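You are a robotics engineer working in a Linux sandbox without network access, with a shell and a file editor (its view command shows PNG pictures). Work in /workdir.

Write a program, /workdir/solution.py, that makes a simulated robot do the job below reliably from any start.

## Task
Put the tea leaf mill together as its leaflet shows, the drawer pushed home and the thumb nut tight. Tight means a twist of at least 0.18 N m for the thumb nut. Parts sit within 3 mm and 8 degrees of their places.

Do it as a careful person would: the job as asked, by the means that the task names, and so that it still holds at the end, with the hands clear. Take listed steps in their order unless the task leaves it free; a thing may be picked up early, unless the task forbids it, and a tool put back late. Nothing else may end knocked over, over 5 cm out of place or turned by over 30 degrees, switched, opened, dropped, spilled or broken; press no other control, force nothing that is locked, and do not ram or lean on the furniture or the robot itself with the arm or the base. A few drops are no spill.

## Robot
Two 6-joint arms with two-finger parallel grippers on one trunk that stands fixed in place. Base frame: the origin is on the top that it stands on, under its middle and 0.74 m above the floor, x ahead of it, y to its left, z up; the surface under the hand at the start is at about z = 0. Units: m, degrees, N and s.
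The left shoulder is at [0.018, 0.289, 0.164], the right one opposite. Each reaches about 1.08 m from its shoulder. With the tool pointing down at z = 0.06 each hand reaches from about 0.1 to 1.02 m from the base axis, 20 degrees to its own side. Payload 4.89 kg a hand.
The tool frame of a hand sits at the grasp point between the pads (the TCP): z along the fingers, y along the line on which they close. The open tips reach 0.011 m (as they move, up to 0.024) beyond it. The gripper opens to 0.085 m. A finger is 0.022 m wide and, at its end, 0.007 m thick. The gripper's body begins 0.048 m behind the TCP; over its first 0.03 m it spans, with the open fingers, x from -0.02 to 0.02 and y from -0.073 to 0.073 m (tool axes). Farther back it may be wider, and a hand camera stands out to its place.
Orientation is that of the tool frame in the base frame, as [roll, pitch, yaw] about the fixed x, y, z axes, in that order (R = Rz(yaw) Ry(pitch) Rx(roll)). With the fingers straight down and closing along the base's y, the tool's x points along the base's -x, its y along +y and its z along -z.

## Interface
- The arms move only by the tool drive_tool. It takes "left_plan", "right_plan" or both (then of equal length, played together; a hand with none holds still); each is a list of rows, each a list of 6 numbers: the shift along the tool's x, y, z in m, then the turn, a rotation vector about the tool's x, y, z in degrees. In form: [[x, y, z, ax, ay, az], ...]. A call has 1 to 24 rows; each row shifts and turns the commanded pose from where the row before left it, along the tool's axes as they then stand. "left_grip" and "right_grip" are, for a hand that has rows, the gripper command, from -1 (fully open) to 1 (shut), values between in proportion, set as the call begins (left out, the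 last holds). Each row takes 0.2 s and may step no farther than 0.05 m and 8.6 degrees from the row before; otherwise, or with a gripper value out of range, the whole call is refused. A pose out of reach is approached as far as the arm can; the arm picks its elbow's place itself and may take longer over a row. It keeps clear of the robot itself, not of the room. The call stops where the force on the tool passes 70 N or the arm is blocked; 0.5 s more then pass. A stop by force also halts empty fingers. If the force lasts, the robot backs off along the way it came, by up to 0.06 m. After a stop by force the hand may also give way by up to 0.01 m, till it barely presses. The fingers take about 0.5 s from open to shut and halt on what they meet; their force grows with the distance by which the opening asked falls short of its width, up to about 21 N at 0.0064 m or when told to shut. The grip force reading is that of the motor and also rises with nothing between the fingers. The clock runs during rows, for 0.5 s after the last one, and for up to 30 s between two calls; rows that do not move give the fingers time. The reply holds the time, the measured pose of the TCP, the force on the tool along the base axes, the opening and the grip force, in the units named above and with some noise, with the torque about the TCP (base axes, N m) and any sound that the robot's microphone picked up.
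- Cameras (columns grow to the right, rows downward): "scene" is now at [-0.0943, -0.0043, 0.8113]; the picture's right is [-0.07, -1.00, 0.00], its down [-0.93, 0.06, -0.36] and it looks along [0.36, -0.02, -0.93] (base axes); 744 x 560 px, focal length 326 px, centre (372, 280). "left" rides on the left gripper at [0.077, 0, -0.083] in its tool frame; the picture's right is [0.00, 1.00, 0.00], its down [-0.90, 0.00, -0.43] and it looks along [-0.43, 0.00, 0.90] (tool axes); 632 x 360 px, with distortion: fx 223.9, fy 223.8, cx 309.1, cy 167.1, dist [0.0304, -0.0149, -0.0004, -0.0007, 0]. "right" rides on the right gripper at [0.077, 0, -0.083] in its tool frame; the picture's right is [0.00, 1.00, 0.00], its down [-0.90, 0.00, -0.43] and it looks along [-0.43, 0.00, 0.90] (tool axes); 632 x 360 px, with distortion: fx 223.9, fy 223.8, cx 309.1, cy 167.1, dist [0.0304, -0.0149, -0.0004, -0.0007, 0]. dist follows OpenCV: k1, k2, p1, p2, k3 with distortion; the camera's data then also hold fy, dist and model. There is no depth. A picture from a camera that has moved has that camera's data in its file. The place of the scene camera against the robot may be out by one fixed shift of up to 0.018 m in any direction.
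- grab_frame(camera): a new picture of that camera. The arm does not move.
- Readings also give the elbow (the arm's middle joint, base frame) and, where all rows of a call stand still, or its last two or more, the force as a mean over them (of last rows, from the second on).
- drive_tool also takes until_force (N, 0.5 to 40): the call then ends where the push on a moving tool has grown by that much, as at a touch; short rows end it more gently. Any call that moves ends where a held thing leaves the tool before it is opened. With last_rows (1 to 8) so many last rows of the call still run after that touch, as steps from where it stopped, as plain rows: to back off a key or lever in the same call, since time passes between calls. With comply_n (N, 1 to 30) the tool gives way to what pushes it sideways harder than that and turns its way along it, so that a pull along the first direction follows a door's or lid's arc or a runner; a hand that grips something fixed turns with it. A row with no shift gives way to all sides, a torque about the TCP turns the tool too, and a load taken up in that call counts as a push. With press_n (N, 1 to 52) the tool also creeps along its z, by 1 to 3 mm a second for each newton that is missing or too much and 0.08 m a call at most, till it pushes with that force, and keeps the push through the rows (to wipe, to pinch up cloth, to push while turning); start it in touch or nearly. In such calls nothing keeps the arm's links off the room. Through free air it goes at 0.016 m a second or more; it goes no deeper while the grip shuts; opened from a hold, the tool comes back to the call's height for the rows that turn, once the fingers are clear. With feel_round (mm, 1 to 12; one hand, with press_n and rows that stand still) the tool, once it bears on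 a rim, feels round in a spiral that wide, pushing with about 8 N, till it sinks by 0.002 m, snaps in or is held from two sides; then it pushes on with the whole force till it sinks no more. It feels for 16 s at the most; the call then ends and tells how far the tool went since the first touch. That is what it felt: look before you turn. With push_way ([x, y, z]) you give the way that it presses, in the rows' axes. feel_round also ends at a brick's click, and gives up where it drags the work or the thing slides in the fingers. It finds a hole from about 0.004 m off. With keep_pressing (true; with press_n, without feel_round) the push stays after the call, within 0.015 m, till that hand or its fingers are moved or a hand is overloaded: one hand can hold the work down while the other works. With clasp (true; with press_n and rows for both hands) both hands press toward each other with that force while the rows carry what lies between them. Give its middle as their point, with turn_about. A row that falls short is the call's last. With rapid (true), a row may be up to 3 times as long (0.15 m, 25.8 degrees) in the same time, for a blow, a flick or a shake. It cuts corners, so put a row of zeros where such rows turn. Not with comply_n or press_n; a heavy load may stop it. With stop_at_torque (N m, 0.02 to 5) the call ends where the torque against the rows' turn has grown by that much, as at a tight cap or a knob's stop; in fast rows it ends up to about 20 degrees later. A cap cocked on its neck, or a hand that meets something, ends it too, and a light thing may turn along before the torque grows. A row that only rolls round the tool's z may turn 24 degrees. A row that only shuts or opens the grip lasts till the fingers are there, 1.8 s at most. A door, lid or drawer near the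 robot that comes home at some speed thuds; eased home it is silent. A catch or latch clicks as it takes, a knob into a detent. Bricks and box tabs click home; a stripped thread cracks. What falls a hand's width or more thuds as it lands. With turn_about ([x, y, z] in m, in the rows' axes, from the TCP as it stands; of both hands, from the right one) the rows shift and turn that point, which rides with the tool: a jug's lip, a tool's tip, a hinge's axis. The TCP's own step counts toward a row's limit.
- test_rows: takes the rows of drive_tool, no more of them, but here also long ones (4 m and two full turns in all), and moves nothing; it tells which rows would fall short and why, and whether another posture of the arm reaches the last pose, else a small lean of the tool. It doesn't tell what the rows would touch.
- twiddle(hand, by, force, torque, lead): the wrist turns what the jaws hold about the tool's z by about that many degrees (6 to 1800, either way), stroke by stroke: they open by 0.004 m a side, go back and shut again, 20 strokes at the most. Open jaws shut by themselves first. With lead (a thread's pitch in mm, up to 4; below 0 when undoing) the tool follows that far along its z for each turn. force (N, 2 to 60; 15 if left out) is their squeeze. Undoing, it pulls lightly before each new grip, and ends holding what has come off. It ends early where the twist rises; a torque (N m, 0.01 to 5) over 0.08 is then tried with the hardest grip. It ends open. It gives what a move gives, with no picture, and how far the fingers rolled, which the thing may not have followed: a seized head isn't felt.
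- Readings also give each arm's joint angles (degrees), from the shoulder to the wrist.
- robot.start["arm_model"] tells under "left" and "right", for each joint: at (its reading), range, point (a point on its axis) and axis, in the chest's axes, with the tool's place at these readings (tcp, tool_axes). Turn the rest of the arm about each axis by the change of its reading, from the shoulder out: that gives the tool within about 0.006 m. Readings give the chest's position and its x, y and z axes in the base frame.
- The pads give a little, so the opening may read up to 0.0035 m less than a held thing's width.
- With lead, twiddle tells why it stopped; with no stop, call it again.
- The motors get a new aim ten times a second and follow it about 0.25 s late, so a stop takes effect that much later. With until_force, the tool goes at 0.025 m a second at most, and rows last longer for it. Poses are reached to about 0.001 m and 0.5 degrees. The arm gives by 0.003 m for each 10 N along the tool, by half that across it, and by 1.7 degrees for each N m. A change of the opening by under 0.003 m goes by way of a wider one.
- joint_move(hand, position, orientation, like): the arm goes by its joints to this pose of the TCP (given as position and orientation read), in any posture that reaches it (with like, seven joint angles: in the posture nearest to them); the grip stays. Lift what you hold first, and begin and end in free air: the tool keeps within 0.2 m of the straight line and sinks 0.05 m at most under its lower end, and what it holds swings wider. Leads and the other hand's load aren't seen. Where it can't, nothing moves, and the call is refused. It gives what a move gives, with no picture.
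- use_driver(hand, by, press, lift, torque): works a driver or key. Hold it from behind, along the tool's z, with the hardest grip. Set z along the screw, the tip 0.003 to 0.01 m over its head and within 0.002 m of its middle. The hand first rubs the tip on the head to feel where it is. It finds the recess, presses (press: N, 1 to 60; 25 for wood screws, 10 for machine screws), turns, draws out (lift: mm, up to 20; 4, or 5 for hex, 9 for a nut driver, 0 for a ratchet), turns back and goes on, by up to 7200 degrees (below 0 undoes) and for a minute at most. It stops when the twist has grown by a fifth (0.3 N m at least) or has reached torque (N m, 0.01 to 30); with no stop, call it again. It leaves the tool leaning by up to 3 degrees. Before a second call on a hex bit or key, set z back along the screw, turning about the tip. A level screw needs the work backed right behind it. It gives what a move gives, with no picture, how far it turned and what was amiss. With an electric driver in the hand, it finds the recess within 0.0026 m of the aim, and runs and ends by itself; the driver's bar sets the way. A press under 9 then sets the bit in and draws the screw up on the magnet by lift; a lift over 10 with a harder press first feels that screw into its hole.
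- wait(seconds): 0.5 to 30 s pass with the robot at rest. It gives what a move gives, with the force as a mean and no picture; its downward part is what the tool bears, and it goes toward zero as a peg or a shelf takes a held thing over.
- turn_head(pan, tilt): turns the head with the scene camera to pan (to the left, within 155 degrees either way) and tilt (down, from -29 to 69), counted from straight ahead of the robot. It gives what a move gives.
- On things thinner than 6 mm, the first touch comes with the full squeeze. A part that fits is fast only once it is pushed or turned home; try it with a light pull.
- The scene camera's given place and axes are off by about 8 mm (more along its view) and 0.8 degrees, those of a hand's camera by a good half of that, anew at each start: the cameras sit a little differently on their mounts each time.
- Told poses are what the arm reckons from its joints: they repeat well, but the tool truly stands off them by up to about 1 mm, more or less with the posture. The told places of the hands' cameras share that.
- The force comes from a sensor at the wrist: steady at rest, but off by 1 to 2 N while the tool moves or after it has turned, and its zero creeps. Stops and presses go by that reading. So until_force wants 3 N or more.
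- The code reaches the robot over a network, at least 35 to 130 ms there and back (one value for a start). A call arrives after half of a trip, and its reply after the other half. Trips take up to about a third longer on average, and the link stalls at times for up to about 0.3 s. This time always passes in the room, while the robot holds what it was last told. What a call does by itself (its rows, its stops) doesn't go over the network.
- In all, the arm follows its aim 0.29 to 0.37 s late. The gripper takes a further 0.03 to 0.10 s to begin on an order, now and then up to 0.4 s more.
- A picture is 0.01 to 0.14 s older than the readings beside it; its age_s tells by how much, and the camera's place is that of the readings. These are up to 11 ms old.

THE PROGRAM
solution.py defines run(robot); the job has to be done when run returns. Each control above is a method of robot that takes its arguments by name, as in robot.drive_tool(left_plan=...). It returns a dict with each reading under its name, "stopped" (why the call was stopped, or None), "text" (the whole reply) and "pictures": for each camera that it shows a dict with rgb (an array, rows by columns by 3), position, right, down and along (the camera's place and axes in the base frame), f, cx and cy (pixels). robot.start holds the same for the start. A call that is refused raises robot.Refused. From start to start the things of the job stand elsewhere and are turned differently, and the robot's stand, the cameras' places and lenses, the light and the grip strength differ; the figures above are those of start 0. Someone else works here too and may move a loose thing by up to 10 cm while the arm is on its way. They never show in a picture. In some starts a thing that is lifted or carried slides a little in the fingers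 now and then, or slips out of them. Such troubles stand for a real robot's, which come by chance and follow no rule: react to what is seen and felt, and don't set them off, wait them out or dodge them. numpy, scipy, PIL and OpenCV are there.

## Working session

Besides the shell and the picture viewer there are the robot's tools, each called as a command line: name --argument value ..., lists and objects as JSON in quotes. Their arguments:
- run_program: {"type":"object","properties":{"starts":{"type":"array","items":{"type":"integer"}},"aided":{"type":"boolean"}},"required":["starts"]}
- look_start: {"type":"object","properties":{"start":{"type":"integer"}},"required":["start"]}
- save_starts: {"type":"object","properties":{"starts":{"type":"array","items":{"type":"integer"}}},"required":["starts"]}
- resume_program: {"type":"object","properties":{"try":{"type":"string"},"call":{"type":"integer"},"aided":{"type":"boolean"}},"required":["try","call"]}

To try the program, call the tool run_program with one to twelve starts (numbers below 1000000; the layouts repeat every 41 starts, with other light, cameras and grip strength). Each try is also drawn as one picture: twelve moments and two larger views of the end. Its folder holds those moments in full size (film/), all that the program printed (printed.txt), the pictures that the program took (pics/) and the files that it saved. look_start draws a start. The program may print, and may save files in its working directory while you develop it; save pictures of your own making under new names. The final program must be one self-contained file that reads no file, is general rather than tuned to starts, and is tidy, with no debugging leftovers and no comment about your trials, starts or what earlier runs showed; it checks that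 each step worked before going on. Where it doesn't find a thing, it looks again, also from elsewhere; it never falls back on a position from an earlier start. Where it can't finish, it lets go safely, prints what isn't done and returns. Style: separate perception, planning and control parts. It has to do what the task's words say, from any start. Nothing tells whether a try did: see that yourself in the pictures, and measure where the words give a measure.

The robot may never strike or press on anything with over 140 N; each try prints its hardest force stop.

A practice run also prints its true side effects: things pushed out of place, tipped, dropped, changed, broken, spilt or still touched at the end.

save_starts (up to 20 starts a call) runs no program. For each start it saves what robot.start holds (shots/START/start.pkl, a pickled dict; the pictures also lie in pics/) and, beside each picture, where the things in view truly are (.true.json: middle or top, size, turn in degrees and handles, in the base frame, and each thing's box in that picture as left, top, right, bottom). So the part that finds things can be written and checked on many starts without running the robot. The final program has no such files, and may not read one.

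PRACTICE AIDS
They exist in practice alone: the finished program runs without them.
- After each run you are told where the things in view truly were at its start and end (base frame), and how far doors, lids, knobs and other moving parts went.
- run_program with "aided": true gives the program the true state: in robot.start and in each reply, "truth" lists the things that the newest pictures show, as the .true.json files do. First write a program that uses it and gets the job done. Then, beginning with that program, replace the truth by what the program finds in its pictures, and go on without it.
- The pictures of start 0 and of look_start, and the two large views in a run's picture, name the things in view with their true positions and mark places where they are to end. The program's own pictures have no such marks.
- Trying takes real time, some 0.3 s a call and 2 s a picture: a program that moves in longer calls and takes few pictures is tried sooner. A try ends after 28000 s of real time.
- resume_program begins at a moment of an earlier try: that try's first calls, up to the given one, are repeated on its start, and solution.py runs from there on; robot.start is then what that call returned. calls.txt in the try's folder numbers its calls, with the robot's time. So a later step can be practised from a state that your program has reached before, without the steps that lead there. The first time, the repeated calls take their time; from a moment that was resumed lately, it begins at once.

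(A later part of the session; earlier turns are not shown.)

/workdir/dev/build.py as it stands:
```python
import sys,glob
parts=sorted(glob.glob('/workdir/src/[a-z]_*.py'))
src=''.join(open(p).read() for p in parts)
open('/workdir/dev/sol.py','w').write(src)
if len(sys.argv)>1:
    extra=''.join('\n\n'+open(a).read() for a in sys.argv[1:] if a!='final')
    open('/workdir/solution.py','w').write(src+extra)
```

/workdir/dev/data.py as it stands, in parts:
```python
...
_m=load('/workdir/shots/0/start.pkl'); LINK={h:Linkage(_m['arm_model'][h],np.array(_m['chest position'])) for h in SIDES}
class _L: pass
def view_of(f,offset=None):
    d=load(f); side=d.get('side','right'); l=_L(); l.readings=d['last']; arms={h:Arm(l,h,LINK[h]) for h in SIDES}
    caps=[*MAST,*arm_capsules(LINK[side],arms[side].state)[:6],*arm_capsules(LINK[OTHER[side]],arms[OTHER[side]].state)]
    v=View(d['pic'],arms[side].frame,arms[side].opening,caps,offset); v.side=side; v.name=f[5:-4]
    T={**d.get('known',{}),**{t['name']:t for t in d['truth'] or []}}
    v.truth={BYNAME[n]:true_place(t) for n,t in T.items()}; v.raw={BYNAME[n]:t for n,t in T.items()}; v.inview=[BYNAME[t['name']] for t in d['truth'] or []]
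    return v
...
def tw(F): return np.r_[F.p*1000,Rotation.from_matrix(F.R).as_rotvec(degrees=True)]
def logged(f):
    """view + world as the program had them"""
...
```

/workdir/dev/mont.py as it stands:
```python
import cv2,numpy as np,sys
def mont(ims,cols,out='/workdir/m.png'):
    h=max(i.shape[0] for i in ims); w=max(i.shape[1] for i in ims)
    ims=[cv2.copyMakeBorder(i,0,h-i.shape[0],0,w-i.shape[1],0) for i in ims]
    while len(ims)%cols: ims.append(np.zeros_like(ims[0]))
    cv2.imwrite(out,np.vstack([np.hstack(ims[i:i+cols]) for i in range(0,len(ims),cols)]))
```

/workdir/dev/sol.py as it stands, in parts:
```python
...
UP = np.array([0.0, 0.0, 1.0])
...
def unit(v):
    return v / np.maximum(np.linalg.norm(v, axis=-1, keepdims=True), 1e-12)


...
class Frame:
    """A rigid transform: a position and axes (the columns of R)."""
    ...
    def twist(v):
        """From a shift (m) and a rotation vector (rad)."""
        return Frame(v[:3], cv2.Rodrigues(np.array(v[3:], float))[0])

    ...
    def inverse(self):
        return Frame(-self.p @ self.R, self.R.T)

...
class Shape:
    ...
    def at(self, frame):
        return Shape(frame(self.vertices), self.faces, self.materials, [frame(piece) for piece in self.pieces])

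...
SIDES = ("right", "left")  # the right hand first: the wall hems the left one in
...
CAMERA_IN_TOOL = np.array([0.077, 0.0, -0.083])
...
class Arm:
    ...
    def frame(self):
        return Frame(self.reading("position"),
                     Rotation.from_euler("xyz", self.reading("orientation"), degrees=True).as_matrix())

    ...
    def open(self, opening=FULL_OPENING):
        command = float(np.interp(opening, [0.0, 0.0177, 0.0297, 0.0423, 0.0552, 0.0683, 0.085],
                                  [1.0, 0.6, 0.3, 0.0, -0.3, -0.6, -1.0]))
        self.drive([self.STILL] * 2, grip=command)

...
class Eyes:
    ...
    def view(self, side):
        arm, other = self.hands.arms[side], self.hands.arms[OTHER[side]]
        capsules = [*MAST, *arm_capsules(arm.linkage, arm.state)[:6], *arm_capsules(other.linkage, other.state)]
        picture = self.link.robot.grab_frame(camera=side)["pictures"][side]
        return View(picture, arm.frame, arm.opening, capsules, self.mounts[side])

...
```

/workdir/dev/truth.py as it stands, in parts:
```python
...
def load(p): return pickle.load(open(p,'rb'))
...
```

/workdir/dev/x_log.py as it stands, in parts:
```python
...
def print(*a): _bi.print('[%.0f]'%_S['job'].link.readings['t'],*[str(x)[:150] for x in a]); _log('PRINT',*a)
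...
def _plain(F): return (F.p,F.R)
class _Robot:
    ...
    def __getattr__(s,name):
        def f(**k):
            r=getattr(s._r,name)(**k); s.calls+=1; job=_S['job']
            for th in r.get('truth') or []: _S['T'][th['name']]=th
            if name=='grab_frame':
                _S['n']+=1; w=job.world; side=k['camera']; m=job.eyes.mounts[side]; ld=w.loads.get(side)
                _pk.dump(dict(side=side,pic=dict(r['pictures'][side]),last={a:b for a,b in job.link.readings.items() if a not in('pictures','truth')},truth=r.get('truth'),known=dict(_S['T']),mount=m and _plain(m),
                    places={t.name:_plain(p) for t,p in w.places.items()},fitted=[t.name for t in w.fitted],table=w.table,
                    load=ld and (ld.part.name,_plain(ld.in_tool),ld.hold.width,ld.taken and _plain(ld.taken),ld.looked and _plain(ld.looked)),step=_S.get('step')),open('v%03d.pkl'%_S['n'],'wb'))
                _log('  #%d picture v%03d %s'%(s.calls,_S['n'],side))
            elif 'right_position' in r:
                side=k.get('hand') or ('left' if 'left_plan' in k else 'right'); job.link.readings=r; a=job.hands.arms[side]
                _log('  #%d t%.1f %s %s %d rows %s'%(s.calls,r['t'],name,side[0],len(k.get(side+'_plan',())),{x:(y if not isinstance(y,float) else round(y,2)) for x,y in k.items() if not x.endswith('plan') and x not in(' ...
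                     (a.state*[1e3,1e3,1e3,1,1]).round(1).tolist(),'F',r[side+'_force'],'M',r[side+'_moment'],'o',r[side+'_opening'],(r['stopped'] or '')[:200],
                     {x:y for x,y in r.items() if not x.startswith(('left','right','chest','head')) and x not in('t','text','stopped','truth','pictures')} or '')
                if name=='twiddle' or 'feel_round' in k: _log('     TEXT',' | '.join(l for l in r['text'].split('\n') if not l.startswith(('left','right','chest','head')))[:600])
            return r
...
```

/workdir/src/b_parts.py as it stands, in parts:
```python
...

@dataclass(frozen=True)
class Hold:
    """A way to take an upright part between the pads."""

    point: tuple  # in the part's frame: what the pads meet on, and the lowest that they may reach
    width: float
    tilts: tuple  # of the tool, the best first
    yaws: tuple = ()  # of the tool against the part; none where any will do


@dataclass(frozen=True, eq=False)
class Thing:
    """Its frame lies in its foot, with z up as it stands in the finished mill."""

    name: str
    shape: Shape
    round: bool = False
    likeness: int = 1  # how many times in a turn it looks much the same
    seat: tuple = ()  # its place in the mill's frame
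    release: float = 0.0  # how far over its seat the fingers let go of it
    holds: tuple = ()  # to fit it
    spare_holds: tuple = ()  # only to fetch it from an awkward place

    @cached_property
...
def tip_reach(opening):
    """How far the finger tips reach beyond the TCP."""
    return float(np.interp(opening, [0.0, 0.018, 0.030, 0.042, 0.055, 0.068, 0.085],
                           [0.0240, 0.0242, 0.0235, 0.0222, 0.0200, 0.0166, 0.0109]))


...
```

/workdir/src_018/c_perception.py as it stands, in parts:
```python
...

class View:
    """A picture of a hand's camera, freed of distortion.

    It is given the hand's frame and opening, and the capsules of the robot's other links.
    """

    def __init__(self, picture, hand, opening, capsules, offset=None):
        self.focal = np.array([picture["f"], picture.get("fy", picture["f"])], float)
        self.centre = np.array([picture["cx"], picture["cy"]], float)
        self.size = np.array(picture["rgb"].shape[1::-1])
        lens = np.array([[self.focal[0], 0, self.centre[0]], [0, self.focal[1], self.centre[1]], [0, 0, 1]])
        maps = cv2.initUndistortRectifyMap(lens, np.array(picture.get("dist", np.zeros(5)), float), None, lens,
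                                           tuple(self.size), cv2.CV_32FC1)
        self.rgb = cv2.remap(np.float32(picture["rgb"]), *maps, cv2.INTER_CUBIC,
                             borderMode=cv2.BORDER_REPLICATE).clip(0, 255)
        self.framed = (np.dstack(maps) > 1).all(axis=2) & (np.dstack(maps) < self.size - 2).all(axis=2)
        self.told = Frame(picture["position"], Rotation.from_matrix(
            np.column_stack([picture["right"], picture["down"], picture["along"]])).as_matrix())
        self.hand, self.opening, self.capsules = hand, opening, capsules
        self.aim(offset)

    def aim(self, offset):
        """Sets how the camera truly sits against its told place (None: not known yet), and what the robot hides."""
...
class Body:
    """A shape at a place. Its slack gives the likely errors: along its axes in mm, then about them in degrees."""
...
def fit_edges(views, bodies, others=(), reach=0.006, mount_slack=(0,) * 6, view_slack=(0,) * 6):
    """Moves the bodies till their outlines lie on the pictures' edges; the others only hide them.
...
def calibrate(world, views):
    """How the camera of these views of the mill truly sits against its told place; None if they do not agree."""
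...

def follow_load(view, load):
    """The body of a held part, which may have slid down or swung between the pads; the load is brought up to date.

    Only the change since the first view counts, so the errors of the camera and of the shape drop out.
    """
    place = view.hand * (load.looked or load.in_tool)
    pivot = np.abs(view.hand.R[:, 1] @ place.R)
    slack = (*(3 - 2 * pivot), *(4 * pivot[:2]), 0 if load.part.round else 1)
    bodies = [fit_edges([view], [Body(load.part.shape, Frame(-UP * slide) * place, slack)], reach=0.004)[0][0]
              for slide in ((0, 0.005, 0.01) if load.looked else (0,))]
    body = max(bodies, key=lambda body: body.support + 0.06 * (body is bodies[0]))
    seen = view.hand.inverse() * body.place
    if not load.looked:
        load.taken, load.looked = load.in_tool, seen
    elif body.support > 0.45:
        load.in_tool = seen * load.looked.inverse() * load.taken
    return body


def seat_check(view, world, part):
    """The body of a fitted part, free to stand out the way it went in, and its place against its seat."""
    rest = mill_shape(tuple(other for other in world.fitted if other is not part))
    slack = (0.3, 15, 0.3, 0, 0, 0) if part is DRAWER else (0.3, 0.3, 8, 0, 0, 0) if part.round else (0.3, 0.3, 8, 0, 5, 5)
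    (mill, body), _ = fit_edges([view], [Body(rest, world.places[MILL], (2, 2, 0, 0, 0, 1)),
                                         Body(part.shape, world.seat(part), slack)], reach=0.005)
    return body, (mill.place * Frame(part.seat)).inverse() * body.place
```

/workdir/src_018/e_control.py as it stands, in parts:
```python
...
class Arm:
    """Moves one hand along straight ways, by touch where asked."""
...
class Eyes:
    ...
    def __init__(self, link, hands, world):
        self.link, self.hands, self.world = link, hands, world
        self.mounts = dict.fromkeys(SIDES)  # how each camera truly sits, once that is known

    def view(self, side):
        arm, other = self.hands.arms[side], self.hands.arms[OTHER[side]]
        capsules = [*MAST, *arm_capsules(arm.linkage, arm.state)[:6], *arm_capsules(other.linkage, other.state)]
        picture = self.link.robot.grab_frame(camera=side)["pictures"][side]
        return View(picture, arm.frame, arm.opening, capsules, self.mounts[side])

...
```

```bash
cd /workdir; cat src_018/[a-z]_*.py > dev/sol.py; export OMP_NUM_THREADS=1; (python3 dev/mock.py 0 even > o0.txt & python3 dev/mock.py 0 odd > o1.txt; wait); sort -n o0.txt o1.txt | grep -c turn;  sort -n o0.txt o1.txt | grep turn| cut -c1-200; python3 dev/build.py; grep -n ">> " runs/018_start13/log.txt | head; grep -n ">> " runs/018_start8/log.txt | head -20;  grep -n ">> " runs/018_start26/log.txt | head -20
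```

```text
17
2 t358 c162 cpu4 turn r -25 | drawer:r low rest-30
6 t454 c196 cpu10 turn r 25 | drawer:l relay | drawer:l | nut:r relay
7 t364 c160 cpu5 made-up hopper lid | made-up thumb nut | turn r -25 | ring:r rest-30
13 t340 c157 cpu4 turn r -50
14 t422 c181 cpu6 made-up copper hopper | turn r -25 | drawer:r relay | crank:l low | nut:l
16 t380 c164 cpu5 turn r 50 | drawer:l
18 t389 c174 cpu6 made-up copper hopper | turn r 25 | drawer:r relay low
19 t388 c169 cpu7 turn r -25 | lid:l low rest30
21 t343 c154 cpu5 made-up thumb nut | turn r -25
22 t396 c179 cpu10 turn r -25 | drawer:l relay | ring:r low
24 t381 c167 cpu6 turn r 50 | drawer:l
28 t378 c168 cpu6 turn r 50 | nut:l low rest30
31 t392 c166 cpu5 turn r -25 | ring:l | crank:l | nut:l
33 t393 c173 cpu5 turn r 25 | nut:l low rest30
35 t397 c172 cpu5 turn r 25 | crank:l low
38 t339 c155 cpu4 turn r -50
39 t365 c169 cpu5 turn r 25 | nut:r relay
1:>> survey
17:>> calibrate right
35:>> find_front 
39:>> turn_mill right [161.0, -10.0, 225.0, -95.0, 0.0] score 0.015
53:>> find_front
61:>> take right [216.0, 169.0, 28.0, 188.0, 0.0] score 0.014 powder drawer
79:>> slide_in right [137.0, -90.0, 53.0, 72.0, -0.0] score 0.014 powder drawer
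91:>> get_clear
94:>> seek leaf mill base
99:>> slide_in right [135.0, -90.0, 52.0, 72.0, 6.0] score 0.011 powder drawer
1:>> survey
17:>> calibrate right
35:>> find_front 
39:>> take right [432.0, 37.0, 31.0, -43.0, -32.0] score 0.015 powder drawer
58:>> get_clear
59:>> seek powder drawer
63:>> take right [470.0, 13.0, 28.0, -29.0, 0.0] score 0.015 powder drawer
81:>> set_down right [414.0, -5.0, 28.0, -29.0, -0.0] score 0.015 powder drawer
92:>> take right [422.0, -9.0, 31.0, -28.0, -32.0] score 0.015 powder drawer
105:>> get_clear
108:>> take right [357.0, -33.0, 31.0, -32.0, -32.0] score 0.015 powder drawer
126:>> slide_in right [65.0, -156.0, 44.0, 170.0, -32.0] score 0.010 powder drawer
150:>> get_clear
153:>> slide_in right [64.0, -155.0, 44.0, 170.0, -32.0] score 0.012 powder drawer
171:>> get_clear
174:>> slide_in right [65.0, -155.0, 43.0, 169.0, -33.0] score 0.009 powder drawer
192:>> get_clear
195:>> slide_in right [67.0, -155.0, 43.0, 169.0, -33.0] score 0.009 powder drawer
213:>> get_clear
216:>> slide_in right [68.0, -155.0, 44.0, 169.0, -30.0] score 0.015 powder drawer
1:>> survey
17:>> calibrate right
37:>> find_front 
41:>> take right [69.0, 168.0, 28.0, -79.0, 0.0] score 0.005 powder drawer
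61:>> slide_in right [295.0, 94.0, 53.0, 195.0, -0.0] score 0.012 powder drawer
74:>> get_clear
77:>> seek leaf mill base
83:>> slide_in right [296.0, 96.0, 52.0, 195.0, 4.0] score 0.013 powder drawer
96:>> get_clear
99:>> seek leaf mill base
105:>> slide_in right [298.0, 96.0, 51.0, 195.0, 7.0] score 0.013 powder drawer
118:>> get_clear
121:>> seek leaf mill base
127:>> slide_in right [299.0, 96.0, 51.0, 195.0, 9.0] score 0.013 powder drawer
140:>> get_clear
143:>> seek leaf mill base
149:>> slide_in right [298.0, 97.0, 51.0, 195.0, 9.0] score 0.013 powder drawer
162:>> get_clear
165:>> seek leaf mill base
171:>> slide_in right [299.0, 97.0, 51.0, 196.0, 9.0] score 0.013 powder drawer
```

```bash
cd /workdir; python3 - <<'E'
import pickle
for n in (15,19,38,39,83):
    d=pickle.load(open('runs/018_start17/v%03d.pkl'%n,'rb'))
    for t in d['truth']:
        if t['name']==d['load'][0]: print(t)
E
cat dev/truth.py
```

```text
{'name': 'powder drawer', 'centre': [0.299, -0.118, 0.21], 'size': [0.056, 0.101, 0.034], 'yaw': 57.0, 'tilt': 3, 'foot_top_z': [0.19, 0.229]}
{'name': 'powder drawer', 'centre': [0.296, -0.118, 0.208], 'size': [0.056, 0.101, 0.034], 'yaw': 56.0, 'tilt': 5, 'foot_top_z': [0.187, 0.23]}
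{'name': 'burr ring', 'centre': [0.202, -0.053, 0.205], 'size': [0.048, 0.048, 0.02], 'yaw': 41.0, 'tilt': 3, 'foot_top_z': [0.194, 0.216]}
{'name': 'burr ring', 'centre': [0.202, -0.053, 0.187], 'size': [0.048, 0.048, 0.02], 'yaw': 41.0, 'tilt': 3, 'foot_top_z': [0.175, 0.199]}
{'name': 'mill crank', 'centre': [0.221, -0.025, 0.197], 'size': [0.093, 0.022, 0.035], 'yaw': 56.0, 'tilt': 2, 'foot_top_z': [0.177, 0.216]}
from sol import *
import pickle,json
np.set_printoptions(suppress=True,precision=3,linewidth=200)
def load(p): return pickle.load(open(p,'rb'))
BYNAME={p.name:p for p in STEPS}; BYNAME['leaflet']=LEAFLET; BYNAME['leaf mill base']=MILL
def true_place(th):
    c=np.array(th['centre']); n=th['name']
    F=Frame.upright(c[0],c[1],th['foot_top_z'][0],th['yaw'])
    if n=='leaflet': return Frame.upright(c[0],c[1],0,th['yaw']+90)*Frame((-0.0965,0,0))
    if n=='powder drawer': return F*Frame((0,0.0105,0))
    if n=='mill crank': return F*Frame((-0.0365,0,0))
    return F
def true_world(things):
    w=World()
    for th in things: w.places[BYNAME[th['name']]]=true_place(th)
    return w
def shot_things(s):
    T={}
    for c in('scene','left','right'):
        for th in json.load(open(f'/workdir/shots/{s}/pics/000_{c}.true.json'))['things']: T[th['name']]=th
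    return list(T.values())
EDGES={int(k):min((0.5,0.55,0.6,0.7),key=lambda e:abs(e-v)) for k,v in json.load(open('/workdir/dev/edges.json')).items()}; EDGES[18]=0.7
def setup(s):
    d=load(f'/workdir/shots/{s}/start.pkl'); w=true_world(shot_things(s)); w.wall=EDGES[s]+0.02
    L={h:Linkage(d['arm_model'][h],np.array(d['chest position'])) for h in('left','right')}
    S={'left':np.array([0.68,0.29,0.45,0,0]),'right':np.array([0.68,-0.29,0.45,0,0])}
    return w,Planner(w,L,S.get),S
```

```bash
cd /workdir; python3 - <<'E'
p='src/c_perception.py'; s=open(p).read()
a=s.index('def follow_load'); b=s.index('def seat_check')
s=s[:a]+'''def first_sight(view, load):
    """How a part that has just been gripped seems to sit in the hand."""
    slack = (3, 3, 3, 2, 2, 0 if load.part.round else 1)
    (body,), _ = fit_edges([view], [Body(load.part.shape, view.hand * load.in_tool, slack)], reach=0.004)
    return view.hand.inverse() * body.place


def follow_load(view, load):
    """The body of a held part, which may have slid down or swung between the pads; the load is brought up to date.

    Only the change since the first view counts, so the errors of the camera and of the shape drop out.
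    """
    load.looked = load.looked or first_sight(view, load)
    pads = view.hand * load.pads
    shape = load.part.shape.at(load.pads.inverse() * load.slip * load.looked)
    guesses = [(0, 0), *itertools.product((0.002, 0.005), (0, 4, -4)), (0.009, 0)]
    bodies = [fit_edges([view], [Body(shape, pads * Frame.twist((0, 0, -slide, 0, np.radians(swing), 0)),
                                      (0.3, 0, 4, 0, 4, 0))], reach=0.003)[0][0] for slide, swing in guesses]
    body = max(bodies, key=lambda body: body.support + 0.04 * (body is bodies[0]))
    if body.support > 0.55:
        load.slip = view.hand.inverse() * body.place * load.pads.inverse() * load.slip
    return Body(load.part.shape, view.hand * load.slip * load.looked, support=body.support, points=body.points)


'''+s[b:]
open(p,'w').write(s)
p='src/b_parts.py'; s=open(p).read()
a=s.index('@dataclass\nclass Load'); b=s.index('@dataclass\nclass World')
s=s[:a]+'''@dataclass
class Load:
    """A part in a hand. Its frames are given in the tool frame."""

    part: Thing
    hold: Hold
    taken: Frame  # how it sat in the hand when the fingers shut
    for_fitting: bool = True  # else it is to be set down again
    looked: Frame = None  # how it then seemed to sit, to the camera
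    slip: Frame = Frame()  # how it has moved since

    @property
    def in_tool(self):
        return self.slip * self.taken

    @property
    def pads(self):
        """Where the pads bear on it, with y from pad to pad and z along the part's own."""
        up = unit(self.in_tool.R[:, 2] * (1, 0, 1))
        return Frame((0, 0, tip_reach(self.hold.width) - 0.008), np.column_stack([np.cross((0, 1, 0), up), (0, 1, 0), up]))


'''+s[b:]
open(p,'w').write(s)
E
python3 dev/build.py
cat > dev/t_hold.py <<'E'
from data import *
import sys,time
for r in [x for a in sys.argv[1:] for x in sorted(glob.glob(a))]:
    ld=None; out=[]
    for f in sorted(glob.glob(r+'/v*.pkl')):
        d=load(f)
        if not d['load']: continue
        v,W=logged(f); part=v.load.part
        if d['load'][4] is None:
            if out: print(' '.join(out))
            ld=Load(part,v.load.hold,v.load.taken); out=['\n'+r[5:]+' '+part.name]; first=None
        if part not in v.inview: continue
        t=time.time(); b=follow_load(v,ld); P=v.hand*ld.in_tool; th=v.raw[part]
        e=(np.array(th['centre'])-P(part.middle))*1e3
        if first is None: first=v.hand.R.T@e
        e=e-v.hand.R@first
        ax=v.hand.R[:,1]; out.append('\n  %s s%.2f dz%.1f dh%.1f lean %.0f/%d slip %.1f'%(f[-7:-4],b.support,e[2],e@np.cross(ax,UP),P.lean,th['tilt'],(ld.pads.inverse()*ld.slip*ld.pads).p[2]*1e3)+(' <<<' if np.abs(e).max()>1.7 or abs(P.lean-th['tilt'])>1.7 else ''))
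    print(' '.join(out))
E
python3 dev/t_hold.py 'runs/018*' > o0.txt; python3 - <<'E'
L=[l.strip() for l in open('/workdir/o0.txt') if l.strip()]
cur=''
for l in L:
    if l.startswith('018'): print(cur); cur=l+': '
    else: cur+=l+' | '
print(cur)
E
```

```text
018_start13 powder drawer: 014 s0.82 dz0.0 dh-0.0 lean 0/0 slip 0.0 | 015 s0.79 dz2.9 dh0.3 lean 1/1 slip -2.3 <<< | 016 s0.87 dz2.5 dh0.3 lean 1/0 slip -1.9 <<< | 017 s0.64 dz-0.2 dh0.4 lean 6/6 slip -1.7 | 
018 s0.79 dz-0.2 dh1.1 lean 0/1 slip -1.3: 019 s0.84 dz0.6 dh1.0 lean 0/1 slip -1.7 | 020 s0.65 dz1.2 dh0.4 lean 6/6 slip -2.3 | 021 s0.78 dz0.7 dh1.1 lean 0/1 slip -1.9 | 022 s0.84 dz0.0 dh0.8 lean 0/1 slip -1.7 | 023 s0.62 dz0.6 dh0.8 lean 5/6 slip -1.6 | 024 s0.77 dz0.1 dh1.0 lean 0/1 slip -1.6 | 025 s0.78 dz-0.2 dh1.7 lean 6/7 slip -2.4 | 026 s0.50 dz-0.0 dh1.6 lean 12/13 slip -2.4 | 027 s0.77 dz-0.4 dh1.3 lean 9/10 slip -2.4 | 028 s0.80 dz0.2 dh1.0 lean 9/10 slip -2.6 | 029 s0.48 dz0.0 dh1.0 lean 11/12 slip -2.6 | 030 s0.76 dz-0.3 dh1.7 lean 9/10 slip -2.7 | 031 s0.75 dz-0.7 dh1.5 lean 10/10 slip -2.4 | 032 s0.68 dz-0.4 dh1.8 lean 12/13 slip -2.8 <<< | 033 s0.69 dz-0.4 dh1.2 lean 15/15 slip -2.9 | 034 s0.72 dz-0.0 dh1.6 lean 13/14 slip -3.1 | 
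018_start17 powder drawer: 011 s0.93 dz0.0 dh-0.0 lean 0/0 slip -0.0 | 012 s0.76 dz0.4 dh-0.2 lean 0/0 slip 0.1 | 013 s0.89 dz0.1 dh0.2 lean 0/0 slip -0.3 | 014 s0.71 dz2.6 dh0.3 lean 10/1 slip -5.1 <<< | 015 s0.63 dz2.6 dh0.9 lean 6/3 slip -5.0 <<< | 016 s0.78 dz2.2 dh-0.2 lean 3/3 slip -5.4 <<< | 017 s0.84 dz0.8 dh-0.9 lean 0/1 slip -2.0 | 
018 s0.85 dz0.6 dh0.0 lean 0/1 slip -2.1: 019 s0.87 dz-0.2 dh-0.5 lean 4/5 slip -3.1 | 020 s0.86 dz1.1 dh-0.6 lean 0/1 slip -3.4 | 021 s0.76 dz1.9 dh-0.4 lean 1/1 slip -5.1 <<< | 022 s0.76 dz0.6 dh-0.2 lean 1/1 slip -3.1 | 023 s0.74 dz0.1 dh-0.7 lean 1/1 slip -3.1 | 024 s0.46 dz0.6 dh-0.8 lean 0/1 slip -3.1 | 
018_start17 burr cone: 028 s0.93 dz0.0 dh0.0 lean 0/0 slip 0.2 | 029 s0.91 dz-0.0 dh-0.3 lean 0/0 slip 0.4 | 030 s0.92 dz0.1 dh0.1 lean 0/1 slip 0.8 | 031 s0.92 dz0.1 dh-0.4 lean 1/1 slip 0.3 | 032 s0.92 dz-0.3 dh0.1 lean 0/1 slip 1.3 | 033 s0.91 dz-0.6 dh-0.2 lean 0/0 slip 0.9 | 
018_start17 burr ring: 037 s0.81 dz0.0 dh0.0 lean 2/0 slip 0.9 <<< | 038 s0.75 dz-0.5 dh0.5 lean 1/3 slip -1.9 <<< | 039 s0.77 dz0.0 dh0.2 lean 1/3 slip -3.2 <<< | 
018_start17 copper hopper: 043 s0.99 dz-0.0 dh-0.0 lean 0/0 slip 0.0 | 
018_start17 copper hopper: 047 s0.94 dz-0.0 dh0.0 lean 0/0 slip 0.0 | 048 s0.87 dz-0.3 dh0.6 lean 0/0 slip 0.5 | 049 s0.92 dz-1.1 dh-0.1 lean 0/0 slip 0.9 | 050 s0.95 dz0.0 dh0.8 lean 33/33 slip 0.2 | 051 s0.96 dz-0.5 dh-0.1 lean 0/0 slip 0.7 | 052 s0.93 dz-0.7 dh0.8 lean 0/0 slip 0.5 | 053 s0.98 dz-0.2 dh0.8 lean 32/32 slip -1.6 | 054 s0.91 dz-0.6 dh-0.1 lean 0/0 slip -2.0 | 055 s0.94 dz-0.7 dh-0.3 lean 0/0 slip -1.5 | 056 s0.96 dz-0.2 dh-0.1 lean 31/32 slip -1.8 | 057 s0.87 dz-0.8 dh0.3 lean 0/0 slip -1.9 | 058 s0.91 dz0.1 dh0.7 lean 0/0 slip -2.0 | 059 s0.97 dz-0.6 dh0.5 lean 31/32 slip -1.6 | 060 s0.85 dz-0.2 dh0.3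 lean 0/0 slip -4.0 | 061 s0.88 dz0.1 dh0.4 lean 0/0 slip -4.3 | 062 s0.81 dz-3.0 dh3.1 lean 6/0 slip -4.7 <<< | 
018_start17 hopper lid: 066 s0.92 dz0.0 dh0.0 lean 0/0 slip 0.0 | 067 s0.85 dz1.2 dh0.1 lean 0/0 slip -0.5 | 068 s0.84 dz0.1 dh-0.2 lean 0/0 slip -0.3 | 
018_start17 mill crank: 072 s0.86 dz-0.0 dh-0.0 lean 1/0 slip 0.1 | 
018_start17 mill crank: 076 s0.97 dz0.0 dh-0.0 lean 1/0 slip -0.1 | 
018_start17 mill crank: 080 s0.93 dz0.0 dh0.0 lean 0/0 slip 0.0 | 081 s0.86 dz-1.4 dh0.1 lean 2/0 slip -0.3 <<< | 082 s0.82 dz-2.2 dh0.6 lean 1/2 slip -0.2 <<< | 083 s0.85 dz-1.9 dh0.3 lean 0/2 slip 0.3 <<< | 084 s0.85 dz-2.5 dh0.2 lean 0/2 slip 0.1 <<< | 
018_start17 thumb nut: 088 s0.96 dz0.0 dh-0.0 lean 0/1 slip 0.0 | 089 s0.76 dz-0.5 dh-0.2 lean 1/2 slip 0.1 | 090 s0.73 dz-0.8 dh-0.2 lean 3/1 slip 0.2 <<< | 091 s0.74 dz-0.8 dh-0.3 lean 1/1 slip 0.0 | 
018_start26 powder drawer: 011 s0.79 dz0.0 dh-0.0 lean 1/0 slip 0.0 | 012 s0.84 dz2.9 dh0.2 lean 1/0 slip -2.1 <<< | 013 s0.77 dz1.5 dh-0.1 lean 2/3 slip -3.4 | 014 s0.58 dz2.6 dh-1.5 lean 4/3 slip -3.4 <<< | 015 s0.62 dz1.4 dh-1.3 lean 1/2 slip -4.8 | 016 s0.69 dz2.1 dh-0.9 lean 0/0 slip -5.2 <<< | 017 s0.56 dz1.6 dh-1.8 lean 8/9 slip -7.8 <<< | 
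018 s0.64 dz2.0 dh-1.7 lean 0/3 slip -8.5 <<<: 019 s0.70 dz2.6 dh-2.3 lean 1/2 slip -9.6 <<< | 020 s0.60 dz1.4 dh-2.1 lean 11/11 slip -8.7 <<< | 021 s0.68 dz1.7 dh-2.4 lean 1/2 slip -9.2 <<< | 022 s0.70 dz2.3 dh-2.1 lean 0/1 slip -9.6 <<< | 023 s0.56 dz2.2 dh-1.6 lean 10/11 slip -9.5 <<< | 024 s0.69 dz1.6 dh-1.7 lean 1/2 slip -9.5 | 025 s0.72 dz2.2 dh-1.8 lean 1/2 slip -9.5 <<< | 026 s0.48 dz2.4 dh-1.3 lean 9/10 slip -9.5 <<< | 027 s0.66 dz1.8 dh-2.1 lean 6/7 slip -12.3 <<< | 028 s0.66 dz1.8 dh-1.6 lean 6/7 slip -12.4 <<< | 029 s0.60 dz2.0 dh-2.1 lean 20/22 slip -17.0 <<< | 030 s0.69 dz1.7 dh-1.1 lean 26/27 slip -17.2 <<< | 031 s0.63 dz2.5 dh-0.7 lean 25/26 slip -17.6 <<< | 032 s0.67 dz2.9 dh-0.6 lean 22/23 slip -17.9 <<< | 033 s0.62 dz3.6 dh-1.3 lean 20/21 slip -18.1 <<< | 
018_start8 powder drawer: 011 s0.89 dz0.0 dh0.0 lean 0/0 slip 0.0 | 
018_start8 powder drawer: 015 s0.79 dz0.0 dh0.0 lean 0/0 slip 0.0 | 016 s0.80 dz0.5 dh-0.3 lean 5/4 slip -1.2 | 
018_start8 powder drawer: 022 s0.89 dz-0.0 dh0.0 lean 0/0 slip 0.0 | 023 s0.64 dz-2.9 dh-0.1 lean 5/2 slip 0.5 <<< | 024 s0.66 dz-2.6 dh0.5 lean 4/3 slip 0.6 <<< | 025 s0.67 dz-2.6 dh0.4 lean 6/1 slip 0.7 <<< | 026 s0.62 dz-2.5 dh0.5 lean 10/0 slip 0.1 <<< | 027 s0.65 dz-2.0 dh-0.0 lean 4/3 slip 0.2 <<< | 028 s0.68 dz-2.3 dh0.1 lean 6/1 slip 0.7 <<< | 029 s0.61 dz-1.7 dh-0.1 lean 6/1 slip -0.4 <<< | 030 s0.66 dz0.8 dh0.9 lean 1/1 slip -1.4 | 031 s0.64 dz0.5 dh1.3 lean 0/1 slip -1.2 | 032 s0.64 dz6.1 dh0.9 lean 0/1 slip -6.4 <<< | 033 s0.63 dz6.4 dh0.3 lean 0/1 slip -7.0 <<< | 034 s0.70 dz6.3 dh0.2 lean 0/1 slip -6.8 <<< | 035 s0.61 dz16.7 dh-0.0 lean 3/0 slip -16.2 <<< | 036 s0.64 dz8.2 dh-2.8 lean 2/6 slip -21.9 <<< | 037 s0.66 dz5.3 dh-1.0 lean 2/5 slip -19.9 <<< | 038 s0.69 dz9.3 dh1.9 lean 12/9 slip -25.8 <<< | 039 s0.62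 dz9.6 dh2.6 lean 12/10 slip -25.5 <<< | 040 s0.68 dz9.0 dh2.8 lean 15/11 slip -25.4 <<< | 041 s0.60 dz9.1 dh2.3 lean 12/9 slip -26.0 <<< | 042 s0.64 dz20.1 dh2.4 lean 11/18 slip -33.0 <<< | 043 s0.62 dz20.3 dh1.5 lean 7/15 slip -32.7 <<< | 044 s0.66 dz20.3 dh2.4 lean 11/18 slip -33.3 <<< | 045 s0.63 dz20.4 dh2.1 lean 11/19 slip -32.9 <<< | 046 s0.62 dz20.4 dh2.3 lean 11/19 slip -33.3 <<< | 047 s0.64 dz20.9 dh2.9 lean 11/19 slip -33.2 <<< | 048 s0.60 dz16.5 dh0.7 lean 10/19 slip -28.9 <<< | 
```

```bash
cd /workdir; cat > /tmp/t.py <<'E'
import sys; sys.path.insert(0,'dev')
from data import *
X=[]
for f in sorted(glob.glob('runs/018_start17/v*.pkl')):
    d=load(f)
    if d['side']!='right': continue
    p=d['pic']; r=d['last']
    H=Frame(r['right_position'],Rotation.from_euler('xyz',r['right_orientation'],degrees=True).as_matrix())
    C=Frame(p['position'],Rotation.from_matrix(np.column_stack([p['right'],p['down'],p['along']])).as_matrix())
    X.append(H.inverse()*C)
D=np.array([tw(X[0].inverse()*x) for x in X]); print(D.std(0),np.abs(D-np.median(D,0)).max(0)); print((D-np.median(D,0))[:25].round(2))
print({k:v for k,v in p.items() if k!='rgb'})
E
python3 /tmp/t.py
```

```text
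[0.805 0.543 0.284 0.048 0.055 0.039] [1.686 1.288 0.698 0.144 0.147 0.098]
[[ 0.45  0.3   0.38  0.02 -0.02 -0.02]
 [ 0.78  0.58  0.01  0.06 -0.05 -0.04]
 [ 0.2   0.49 -0.06  0.    0.02  0.01]
 [-1.02  0.59  0.62  0.1  -0.02  0.1 ]
 [ 0.33  0.15 -0.46  0.02  0.01  0.  ]
 [ 0.16 -0.31 -0.51 -0.04  0.05 -0.07]
 [ 0.39 -0.6  -0.16 -0.03 -0.    0.04]
 [ 0.4  -0.38 -0.39 -0.04  0.01  0.02]
 [ 0.25 -0.57 -0.07 -0.06 -0.02 -0.02]
 [ 0.81 -0.12 -0.22 -0.06 -0.08 -0.01]
 [ 0.56 -0.29  0.   -0.07 -0.07  0.01]
 [ 0.8  -0.05  0.11 -0.1   0.01  0.  ]
 [ 0.9  -0.12  0.4  -0.04 -0.05  0.01]
 [ 0.73 -0.07  0.14 -0.08 -0.05  0.06]
 [ 0.53 -0.29 -0.17 -0.03 -0.03  0.01]
 [ 0.63  0.01 -0.04 -0.07 -0.08  0.03]
 [ 0.53 -0.24 -0.26 -0.04 -0.08 -0.05]
 [ 0.58 -0.15 -0.15 -0.06 -0.04  0.03]
 [ 0.66 -0.35  0.14 -0.12 -0.11 -0.05]
 [ 0.71 -0.3   0.   -0.1  -0.05  0.03]
 [ 0.74 -0.29 -0.21 -0.08 -0.05  0.01]
 [ 0.89 -0.64 -0.19 -0.08 -0.06 -0.  ]
 [-1.25  0.   -0.25 -0.    0.04  0.09]
 [-1.32 -0.61  0.14 -0.01  0.04 -0.04]
 [-1.41 -0.42  0.12 -0.01  0.13  0.  ]]
{'position': array([ 0.314, -0.132,  0.307]), 'right': array([-0.576, -0.818, -0.002]), 'down': array([-0.709,  0.499,  0.498]), 'along': array([-0.406,  0.288, -0.867]), 'f': 223.9, 'cx': 309.1, 'cy': 167.1, 'fy': 223.8, 'dist': array([ 0.03 , -0.015, -0.   , -0.001,  0.   ]), 'model': 'radial', 'age_s': 0.114}
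```

```bash
cd /workdir; cat > /tmp/t.py <<'E'
import sys; sys.path.insert(0,'dev')
from data import *
np.set_printoptions(precision=5)
for run,side in (('018_start17','right'),('018_start8','right'),('018_start26','right'),('018_start13','right'),('017_start*','right')):
  for rr in glob.glob('runs/'+run):
    Hs=[];Cs=[]
    for f in sorted(glob.glob(rr+'/v*.pkl')):
        d=load(f)
        if d['side']!=side: continue
        p=d['pic']; r=d['last']
        Hs.append(Frame(r[side+'_position'],Rotation.from_euler('xyz',r[side+'_orientation'],degrees=True).as_matrix()))
        Cs.append(Frame(p['position'],Rotation.from_matrix(np.column_stack([p['right'],p['down'],p['along']])).as_matrix()))
    A=np.vstack([np.c_[H.R,np.eye(3)] for H in Hs]); b=np.concatenate([C.p-H.p for H,C in zip(Hs,Cs)])
    x=np.linalg.lstsq(A,b,rcond=None)[0]; res=(b-A@x).reshape(-1,3)*1e3
    x3=np.linalg.lstsq(A[:,:3],b,rcond=None)[0]; res3=(b-A[:,:3]@x3).reshape(-1,3)*1e3
    print(rr,(x*1e3).round(2),res.std(0).round(2),'| no base offset',res3.std(0).round(2))
print(p['position'],p['right'],r[side+'_position'],r[side+'_orientation'])
E
python3 /tmp/t.py
```

```text
runs/018_start17 [ 76.84  -0.01 -82.99   0.58   0.79   0.33] [0.15 0.16 0.18] | no base offset [0.27 0.19 0.19]
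runs/018_start8 [ 76.91  -0.05 -83.11   0.52   0.68   0.16] [0.17 0.16 0.14] | no base offset [0.25 0.18 0.14]
runs/018_start26 [ 76.87  -0.04 -83.21   0.77  -0.31  -0.  ] [0.18 0.16 0.18] | no base offset [0.23 0.25 0.18]
runs/018_start13 [ 77.28  -0.07 -82.98  -0.53  -0.48   0.01] [0.17 0.15 0.18] | no base offset [0.26 0.28 0.2 ]
runs/017_start25 [ 76.98  -0.11 -83.24  -1.01   0.2    0.09] [0.13 0.14 0.16] | no base offset [0.31 0.37 0.29]
runs/017_start0 [ 76.87   0.04 -82.93  -0.22  -1.09   0.36] [0.17 0.2  0.18] | no base offset [0.4  0.44 0.18]
runs/017_start17 [ 76.85  -0.02 -83.07   0.58   0.91   0.24] [0.17 0.17 0.17] | no base offset [0.4  0.42 0.17]
[ 0.2736 -0.1     0.1561] [0.5493 0.8357 0.0029] [0.2923, -0.1134, 0.0451] [179.7, -31.0, 146.9]
```

```bash
cd /workdir; python3 - <<'E'
p='src/c_perception.py'; s=open(p).read()
s=s.replace('''class View:
    """A picture of a hand's camera, freed of distortion.

    It is given the hand's frame and opening, and the capsules of the robot's other links.
    """

    def __init__(self, picture, hand, opening, capsules, offset=None):''','''def camera_frame(picture):
    axes = np.column_stack([picture["right"], picture["down"], picture["along"]])
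    return Frame(picture["position"], Rotation.from_matrix(axes).as_matrix())


class View:
    """A picture of a hand's camera, freed of distortion.

    It is given the hand's frame and opening, the camera's told place on it, and the capsules of the other links.
    """

    def __init__(self, picture, hand, opening, camera, capsules, offset=None):''')
s=s.replace('''        self.told = Frame(picture["position"], Rotation.from_matrix(
            np.column_stack([picture["right"], picture["down"], picture["along"]])).as_matrix())
        self.hand, self.opening, self.capsules = hand, opening, capsules''','''        self.hand, self.opening, self.told, self.capsules = hand, opening, hand * camera, capsules''')
open(p,'w').write(s)
p='src/e_control.py'; s=open(p).read()
s=s.replace('''        self.mounts = dict.fromkeys(SIDES)  # how each camera truly sits, once that is known
''','''        self.cameras = {side: arm.frame.inverse() * camera_frame(link.readings["pictures"][side])
                        for side, arm in hands.arms.items()}
        self.mounts = dict.fromkeys(SIDES)  # how each camera truly sits against that, once it is known
''')
s=s.replace("View(picture, arm.frame, arm.opening, capsules, self.mounts[side])","View(picture, arm.frame, arm.opening, self.cameras[side], capsules, self.mounts[side])")
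open(p,'w').write(s)
p='dev/data.py'; s=open(p).read()
s=s.replace("v=View(d['pic'],arms[side].frame,arms[side].opening,caps,offset)","v=View(d['pic'],arms[side].frame,arms[side].opening,Frame(*d['camera']) if 'camera' in d else NOMINAL,caps,offset)")
s=s.replace("class _L: pass","class _L: pass\n_l=_L(); _l.readings=_m; NOMINAL=Frame(CAMERA_IN_TOOL,(Arm(_l,'right',LINK['right']).frame.inverse()*camera_frame(_m['pictures']['right'])).R)")
s+='''
def recal(run,side='right'):
    fs=[f for f in sorted(glob.glob(run+'/v*.pkl')) if load(f)['step']=='calibrate' and load(f)['side']==side][:4]
    vs=[logged(f) for f in fs]
    return calibrate(vs[-1][1],[v for v,_ in vs])
'''
open(p,'w').write(s)
p='dev/x_log.py'; s=open(p).read()
s=s.replace("mount=m and _plain(m),","mount=m and _plain(m),camera=_plain(job.eyes.cameras[side]),")
open(p,'w').write(s)
p='dev/t_hold.py'; s=open(p).read()
s=s.replace("ld=None; out=[]","ld=None; out=[]; M=recal(r); print('MOUNT',r,tw(M).round(1))").replace("v,W=logged(f);","v,W=logged(f); v.aim(M);")
open(p,'w').write(s)
E
python3 dev/build.py; cat > dev/fmt.py <<'E'
import sys
cur=''
for l in (l.strip() for l in sys.stdin if l.strip()):
    if '_start' in l: print(cur); cur=l+': '
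    else: cur+=l.replace('lean ','L').replace('slip ','').replace(' <<<','<<')+' | '
print(cur)
E
python3 dev/t_hold.py 'runs/018*' | python3 dev/fmt.py
```

```text
MOUNT runs/018_start13 [ 0.6  6.5  0.5  0.2 -0.1  0.6]: 
018_start13 powder drawer: 014 s0.81 dz0.0 dh-0.0 L0/0 0.0 | 015 s0.85 dz1.1 dh-0.1 L1/1 -0.6 | 016 s0.85 dz1.2 dh-0.3 L0/0 -0.6 | 017 s0.79 dz-0.4 dh-0.2 L6/6 -1.3 | 018 s0.75 dz-0.6 dh0.5 L0/1 -0.9 | 019 s0.79 dz-0.1 dh0.3 L0/1 -1.0 | 020 s0.79 dz0.6 dh-0.5 L6/6 -1.5 | 021 s0.75 dz-0.1 dh0.2 L0/1 -1.1 | 022 s0.83 dz-0.4 dh-0.2 L0/1 -1.2 | 023 s0.81 dz0.8 dh-0.2 L5/6 -1.6 | 024 s0.75 dz-0.2 dh-0.1 L0/1 -1.2 | 025 s0.75 dz-0.5 dh0.5 L6/7 -1.9 | 026 s0.66 dz0.1 dh0.3 L12/13 -2.1 | 027 s0.76 dz-0.5 dh-0.1 L9/10 -2.0 | 028 s0.80 dz-0.0 dh-0.3 L9/10 -2.1 | 029 s0.70 dz0.1 dh-0.4 L12/12 -2.2 | 030 s0.77 dz-0.5 dh0.2 L9/10 -2.2 | 031 s0.76 dz-0.7 dh0.1 L9/10 -2.2 | 032 s0.67 dz-0.4 dh0.4 L12/13 -2.5 | 033 s0.71 dz-0.3 dh-0.2 L15/15 -2.7 | 034 s0.67 dz-0.2 dh0.1 L13/14 -2.5 | 
MOUNT runs/018_start17 [-0.7  1.2 -1.2 -0.6  0.  -0.2]: 
018_start17 powder drawer: 011 s0.93 dz-0.0 dh-0.0 L0/0 -0.0 | 012 s0.85 dz0.5 dh0.3 L0/0 -0.0 | 013 s0.90 dz0.0 dh0.5 L0/0 -0.2 | 014 s0.83 dz-0.2 dh0.5 L1/1 0.2 | 015 s0.84 dz0.5 dh0.5 L3/3 -0.8 | 016 s0.90 dz0.0 dh-0.2 L3/3 -2.0 | 017 s0.90 dz0.9 dh-0.5 L0/1 -2.0 | 018 s0.89 dz0.4 dh0.6 L0/1 -1.9 | 019 s0.88 dz0.1 dh-0.2 L4/5 -3.4 | 020 s0.90 dz1.1 dh-0.1 L0/1 -3.4 | 021 s0.88 dz0.8 dh-0.1 L0/1 -3.9 | 022 s0.88 dz0.7 dh0.3 L0/1 -3.3 | 023 s0.89 dz0.4 dh-0.3 L0/1 -3.4 | 024 s0.44 dz0.9 dh-0.3 L0/1 -3.4 | 
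018_start17 burr cone: 028 s0.95 dz0.0 dh0.0 L0/0 0.1 | 029 s0.91 dz0.2 dh-0.3 L0/0 0.2 | 030 s0.92 dz0.6 dh0.2 L0/1 0.3 | 031 s0.89 dz0.1 dh-0.4 L0/1 0.3 | 032 s0.90 dz0.6 dh0.2 L0/1 0.4 | 033 s0.90 dz-0.1 dh-0.2 L0/0 0.4 | 
018_start17 burr ring: 037 s0.80 dz0.0 dh-0.0 L2/0 0.8<< | 038 s0.76 dz-0.0 dh0.3 L1/3 -2.5<< | 039 s0.75 dz-0.1 dh0.4 L0/3 -3.1<< | 
018_start17 copper hopper: 043 s0.98 dz-0.0 dh-0.0 L0/0 0.0 | 
018_start17 copper hopper: 047 s0.93 dz0.0 dh0.0 L0/0 0.0 | 048 s0.91 dz-0.2 dh0.7 L0/0 0.4 | 049 s0.90 dz-0.7 dh0.0 L0/0 0.5 | 050 s0.97 dz-0.3 dh1.2 L33/33 0.8 | 051 s0.94 dz-0.2 dh-0.3 L0/0 0.5 | 052 s0.94 dz-0.8 dh0.7 L0/0 0.5 | 053 s0.97 dz-0.4 dh1.2 L32/32 -1.3 | 054 s0.92 dz-0.8 dh0.1 L0/0 -1.8 | 055 s0.94 dz-0.6 dh-0.1 L0/0 -1.6 | 056 s0.97 dz-0.6 dh0.0 L31/32 -1.4 | 057 s0.92 dz-0.9 dh0.2 L0/0 -1.8 | 058 s0.92 dz-0.1 dh0.7 L0/0 -1.8 | 059 s0.96 dz-0.6 dh0.6 L31/32 -1.5 | 060 s0.92 dz-0.2 dh0.0 L0/0 -4.0 | 061 s0.88 dz0.1 dh0.1 L0/0 -4.3 | 062 s0.85 dz-0.6 dh0.7 L0/0 -7.2 | 
018_start17 hopper lid: 066 s0.92 dz0.0 dh0.0 L0/0 0.0 | 067 s0.86 dz1.0 dh-0.0 L0/0 -0.3 | 068 s0.89 dz0.1 dh-0.4 L0/0 -0.3 | 
018_start17 mill crank: 072 s0.85 dz-0.0 dh-0.0 L1/0 0.1 | 
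018_start17 mill crank: 076 s0.98 dz0.0 dh-0.0 L1/0 -0.1 | 
018_start17 mill crank: 080 s0.93 dz0.0 dh0.0 L0/0 -0.0 | 081 s0.83 dz-2.3 dh0.3 L3/0 0.2<< | 082 s0.83 dz-2.7 dh0.7 L1/2 0.4<< | 083 s0.89 dz-2.0 dh0.5 L0/2 0.4<< | 084 s0.88 dz-2.8 dh0.3 L0/2 0.5<< | 
018_start17 thumb nut: 088 s0.97 dz0.0 dh-0.0 L0/1 0.0 | 089 s0.97 dz-0.4 dh-0.1 L0/2 0.0 | 090 s0.92 dz-0.6 dh-0.1 L0/1 0.0 | 091 s0.95 dz-0.8 dh-0.1 L0/1 0.0 | 
MOUNT runs/018_start26 [4.5 1.6 4.5 0.1 0.1 0. ]: 
018_start26 powder drawer: 011 s0.79 dz0.0 dh-0.0 L1/0 -0.0 | 012 s0.84 dz0.6 dh-0.1 L0/0 -0.0 | 013 s0.84 dz1.3 dh-0.5 L3/3 -2.9 | 014 s0.80 dz1.0 dh-1.6 L2/3 -2.4 | 015 s0.78 dz0.7 dh-1.0 L2/2 -3.8 | 016 s0.80 dz0.5 dh-0.7 L0/0 -3.6 | 017 s0.71 dz0.7 dh-1.4 L8/9 -7.0 | 018 s0.69 dz0.8 dh-1.2 L2/3 -6.9 | 019 s0.75 dz1.2 dh-1.9 L1/2 -8.1<< | 020 s0.84 dz0.1 dh-1.7 L10/11 -7.7<< | 021 s0.75 dz0.8 dh-1.7 L2/2 -8.0 | 022 s0.78 dz0.6 dh-1.5 L0/1 -7.8 | 023 s0.85 dz0.4 dh-0.9 L10/11 -7.8 | 024 s0.80 dz0.1 dh-0.6 L2/2 -7.7 | 025 s0.78 dz0.3 dh-0.9 L2/2 -7.4 | 026 s0.85 dz0.4 dh-0.5 L10/10 -7.5 | 027 s0.72 dz0.5 dh-1.0 L7/7 -10.9 | 028 s0.72 dz0.2 dh-0.6 L7/7 -10.8 | 029 s0.84 dz0.4 dh-1.4 L21/22 -15.4 | 030 s0.76 dz-0.1 dh-0.9 L26/27 -15.6 | 031 s0.76 dz0.4 dh-0.6 L26/26 -15.7 | 032 s0.77 dz0.7 dh-0.6 L23/23 -15.8 | 033 s0.74 dz1.4 dh-1.3 L21/21 -15.9 | 
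MOUNT runs/018_start8 [ 0.5 -4.7  2.9  0.2 -0.   0.3]: 
018_start8 powder drawer: 011 s0.89 dz-0.0 dh0.0 L0/0 0.0 | 
018_start8 powder drawer: 015 s0.79 dz0.0 dh-0.0 L0/0 -0.0 | 016 s0.83 dz0.4 dh-0.6 L5/4 -1.2 | 
018_start8 powder drawer: 022 s0.88 dz0.0 dh0.0 L0/0 0.0 | 023 s0.89 dz-0.4 dh-0.4 L2/2 -0.5 | 024 s0.86 dz0.2 dh0.3 L3/3 -0.7 | 025 s0.85 dz0.2 dh0.2 L1/1 -0.5 | 026 s0.83 dz2.3 dh0.1 L2/0 -2.5<< | 027 s0.89 dz0.4 dh0.0 L2/3 -0.6 | 028 s0.85 dz0.5 dh0.1 L1/1 -0.6 | 029 s0.81 dz0.7 dh0.1 L0/1 -1.4 | 030 s0.88 dz0.6 dh0.2 L0/1 -0.8 | 031 s0.87 dz0.3 dh0.7 L0/1 -1.0 | 032 s0.83 dz1.2 dh0.1 L0/1 -1.5 | 033 s0.88 dz0.4 dh-0.1 L1/1 -0.8 | 034 s0.87 dz0.6 dh-0.4 L0/1 -0.9 | 035 s0.57 dz0.5 dh0.7 L1/0 -1.0 | 036 s0.58 dz-9.6 dh-3.4 L12/6 -1.8<< | 037 s0.62 dz-5.1 dh-4.6 L13/5 -6.4<< | 038 s0.61 dz-5.0 dh-5.2 L8/9 -6.2<< | 039 s0.58 dz-4.5 dh-4.3 L7/10 -6.2<< | 040 s0.57 dz-4.6 dh-4.8 L5/11 -6.2<< | 041 s0.61 dz-5.4 dh-4.8 L8/9 -6.4<< | 042 s0.60 dz-3.0 dh-5.4 L6/18 -5.2<< | 043 s0.60 dz-3.0 dh-4.8 L10/15 -5.2<< | 044 s0.55 dz-3.2 dh-5.4 L6/18 -5.2<< | 045 s0.60 dz-2.7 dh-5.7 L5/19 -5.3<< | 046 s0.56 dz-3.2 dh-5.7 L5/19 -5.2<< | 047 s0.57 dz-2.6 dh-5.0 L5/19 -5.2<< | 048 s0.58 dz-3.2 dh-5.6 L5/19 -5.2<< | 
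```

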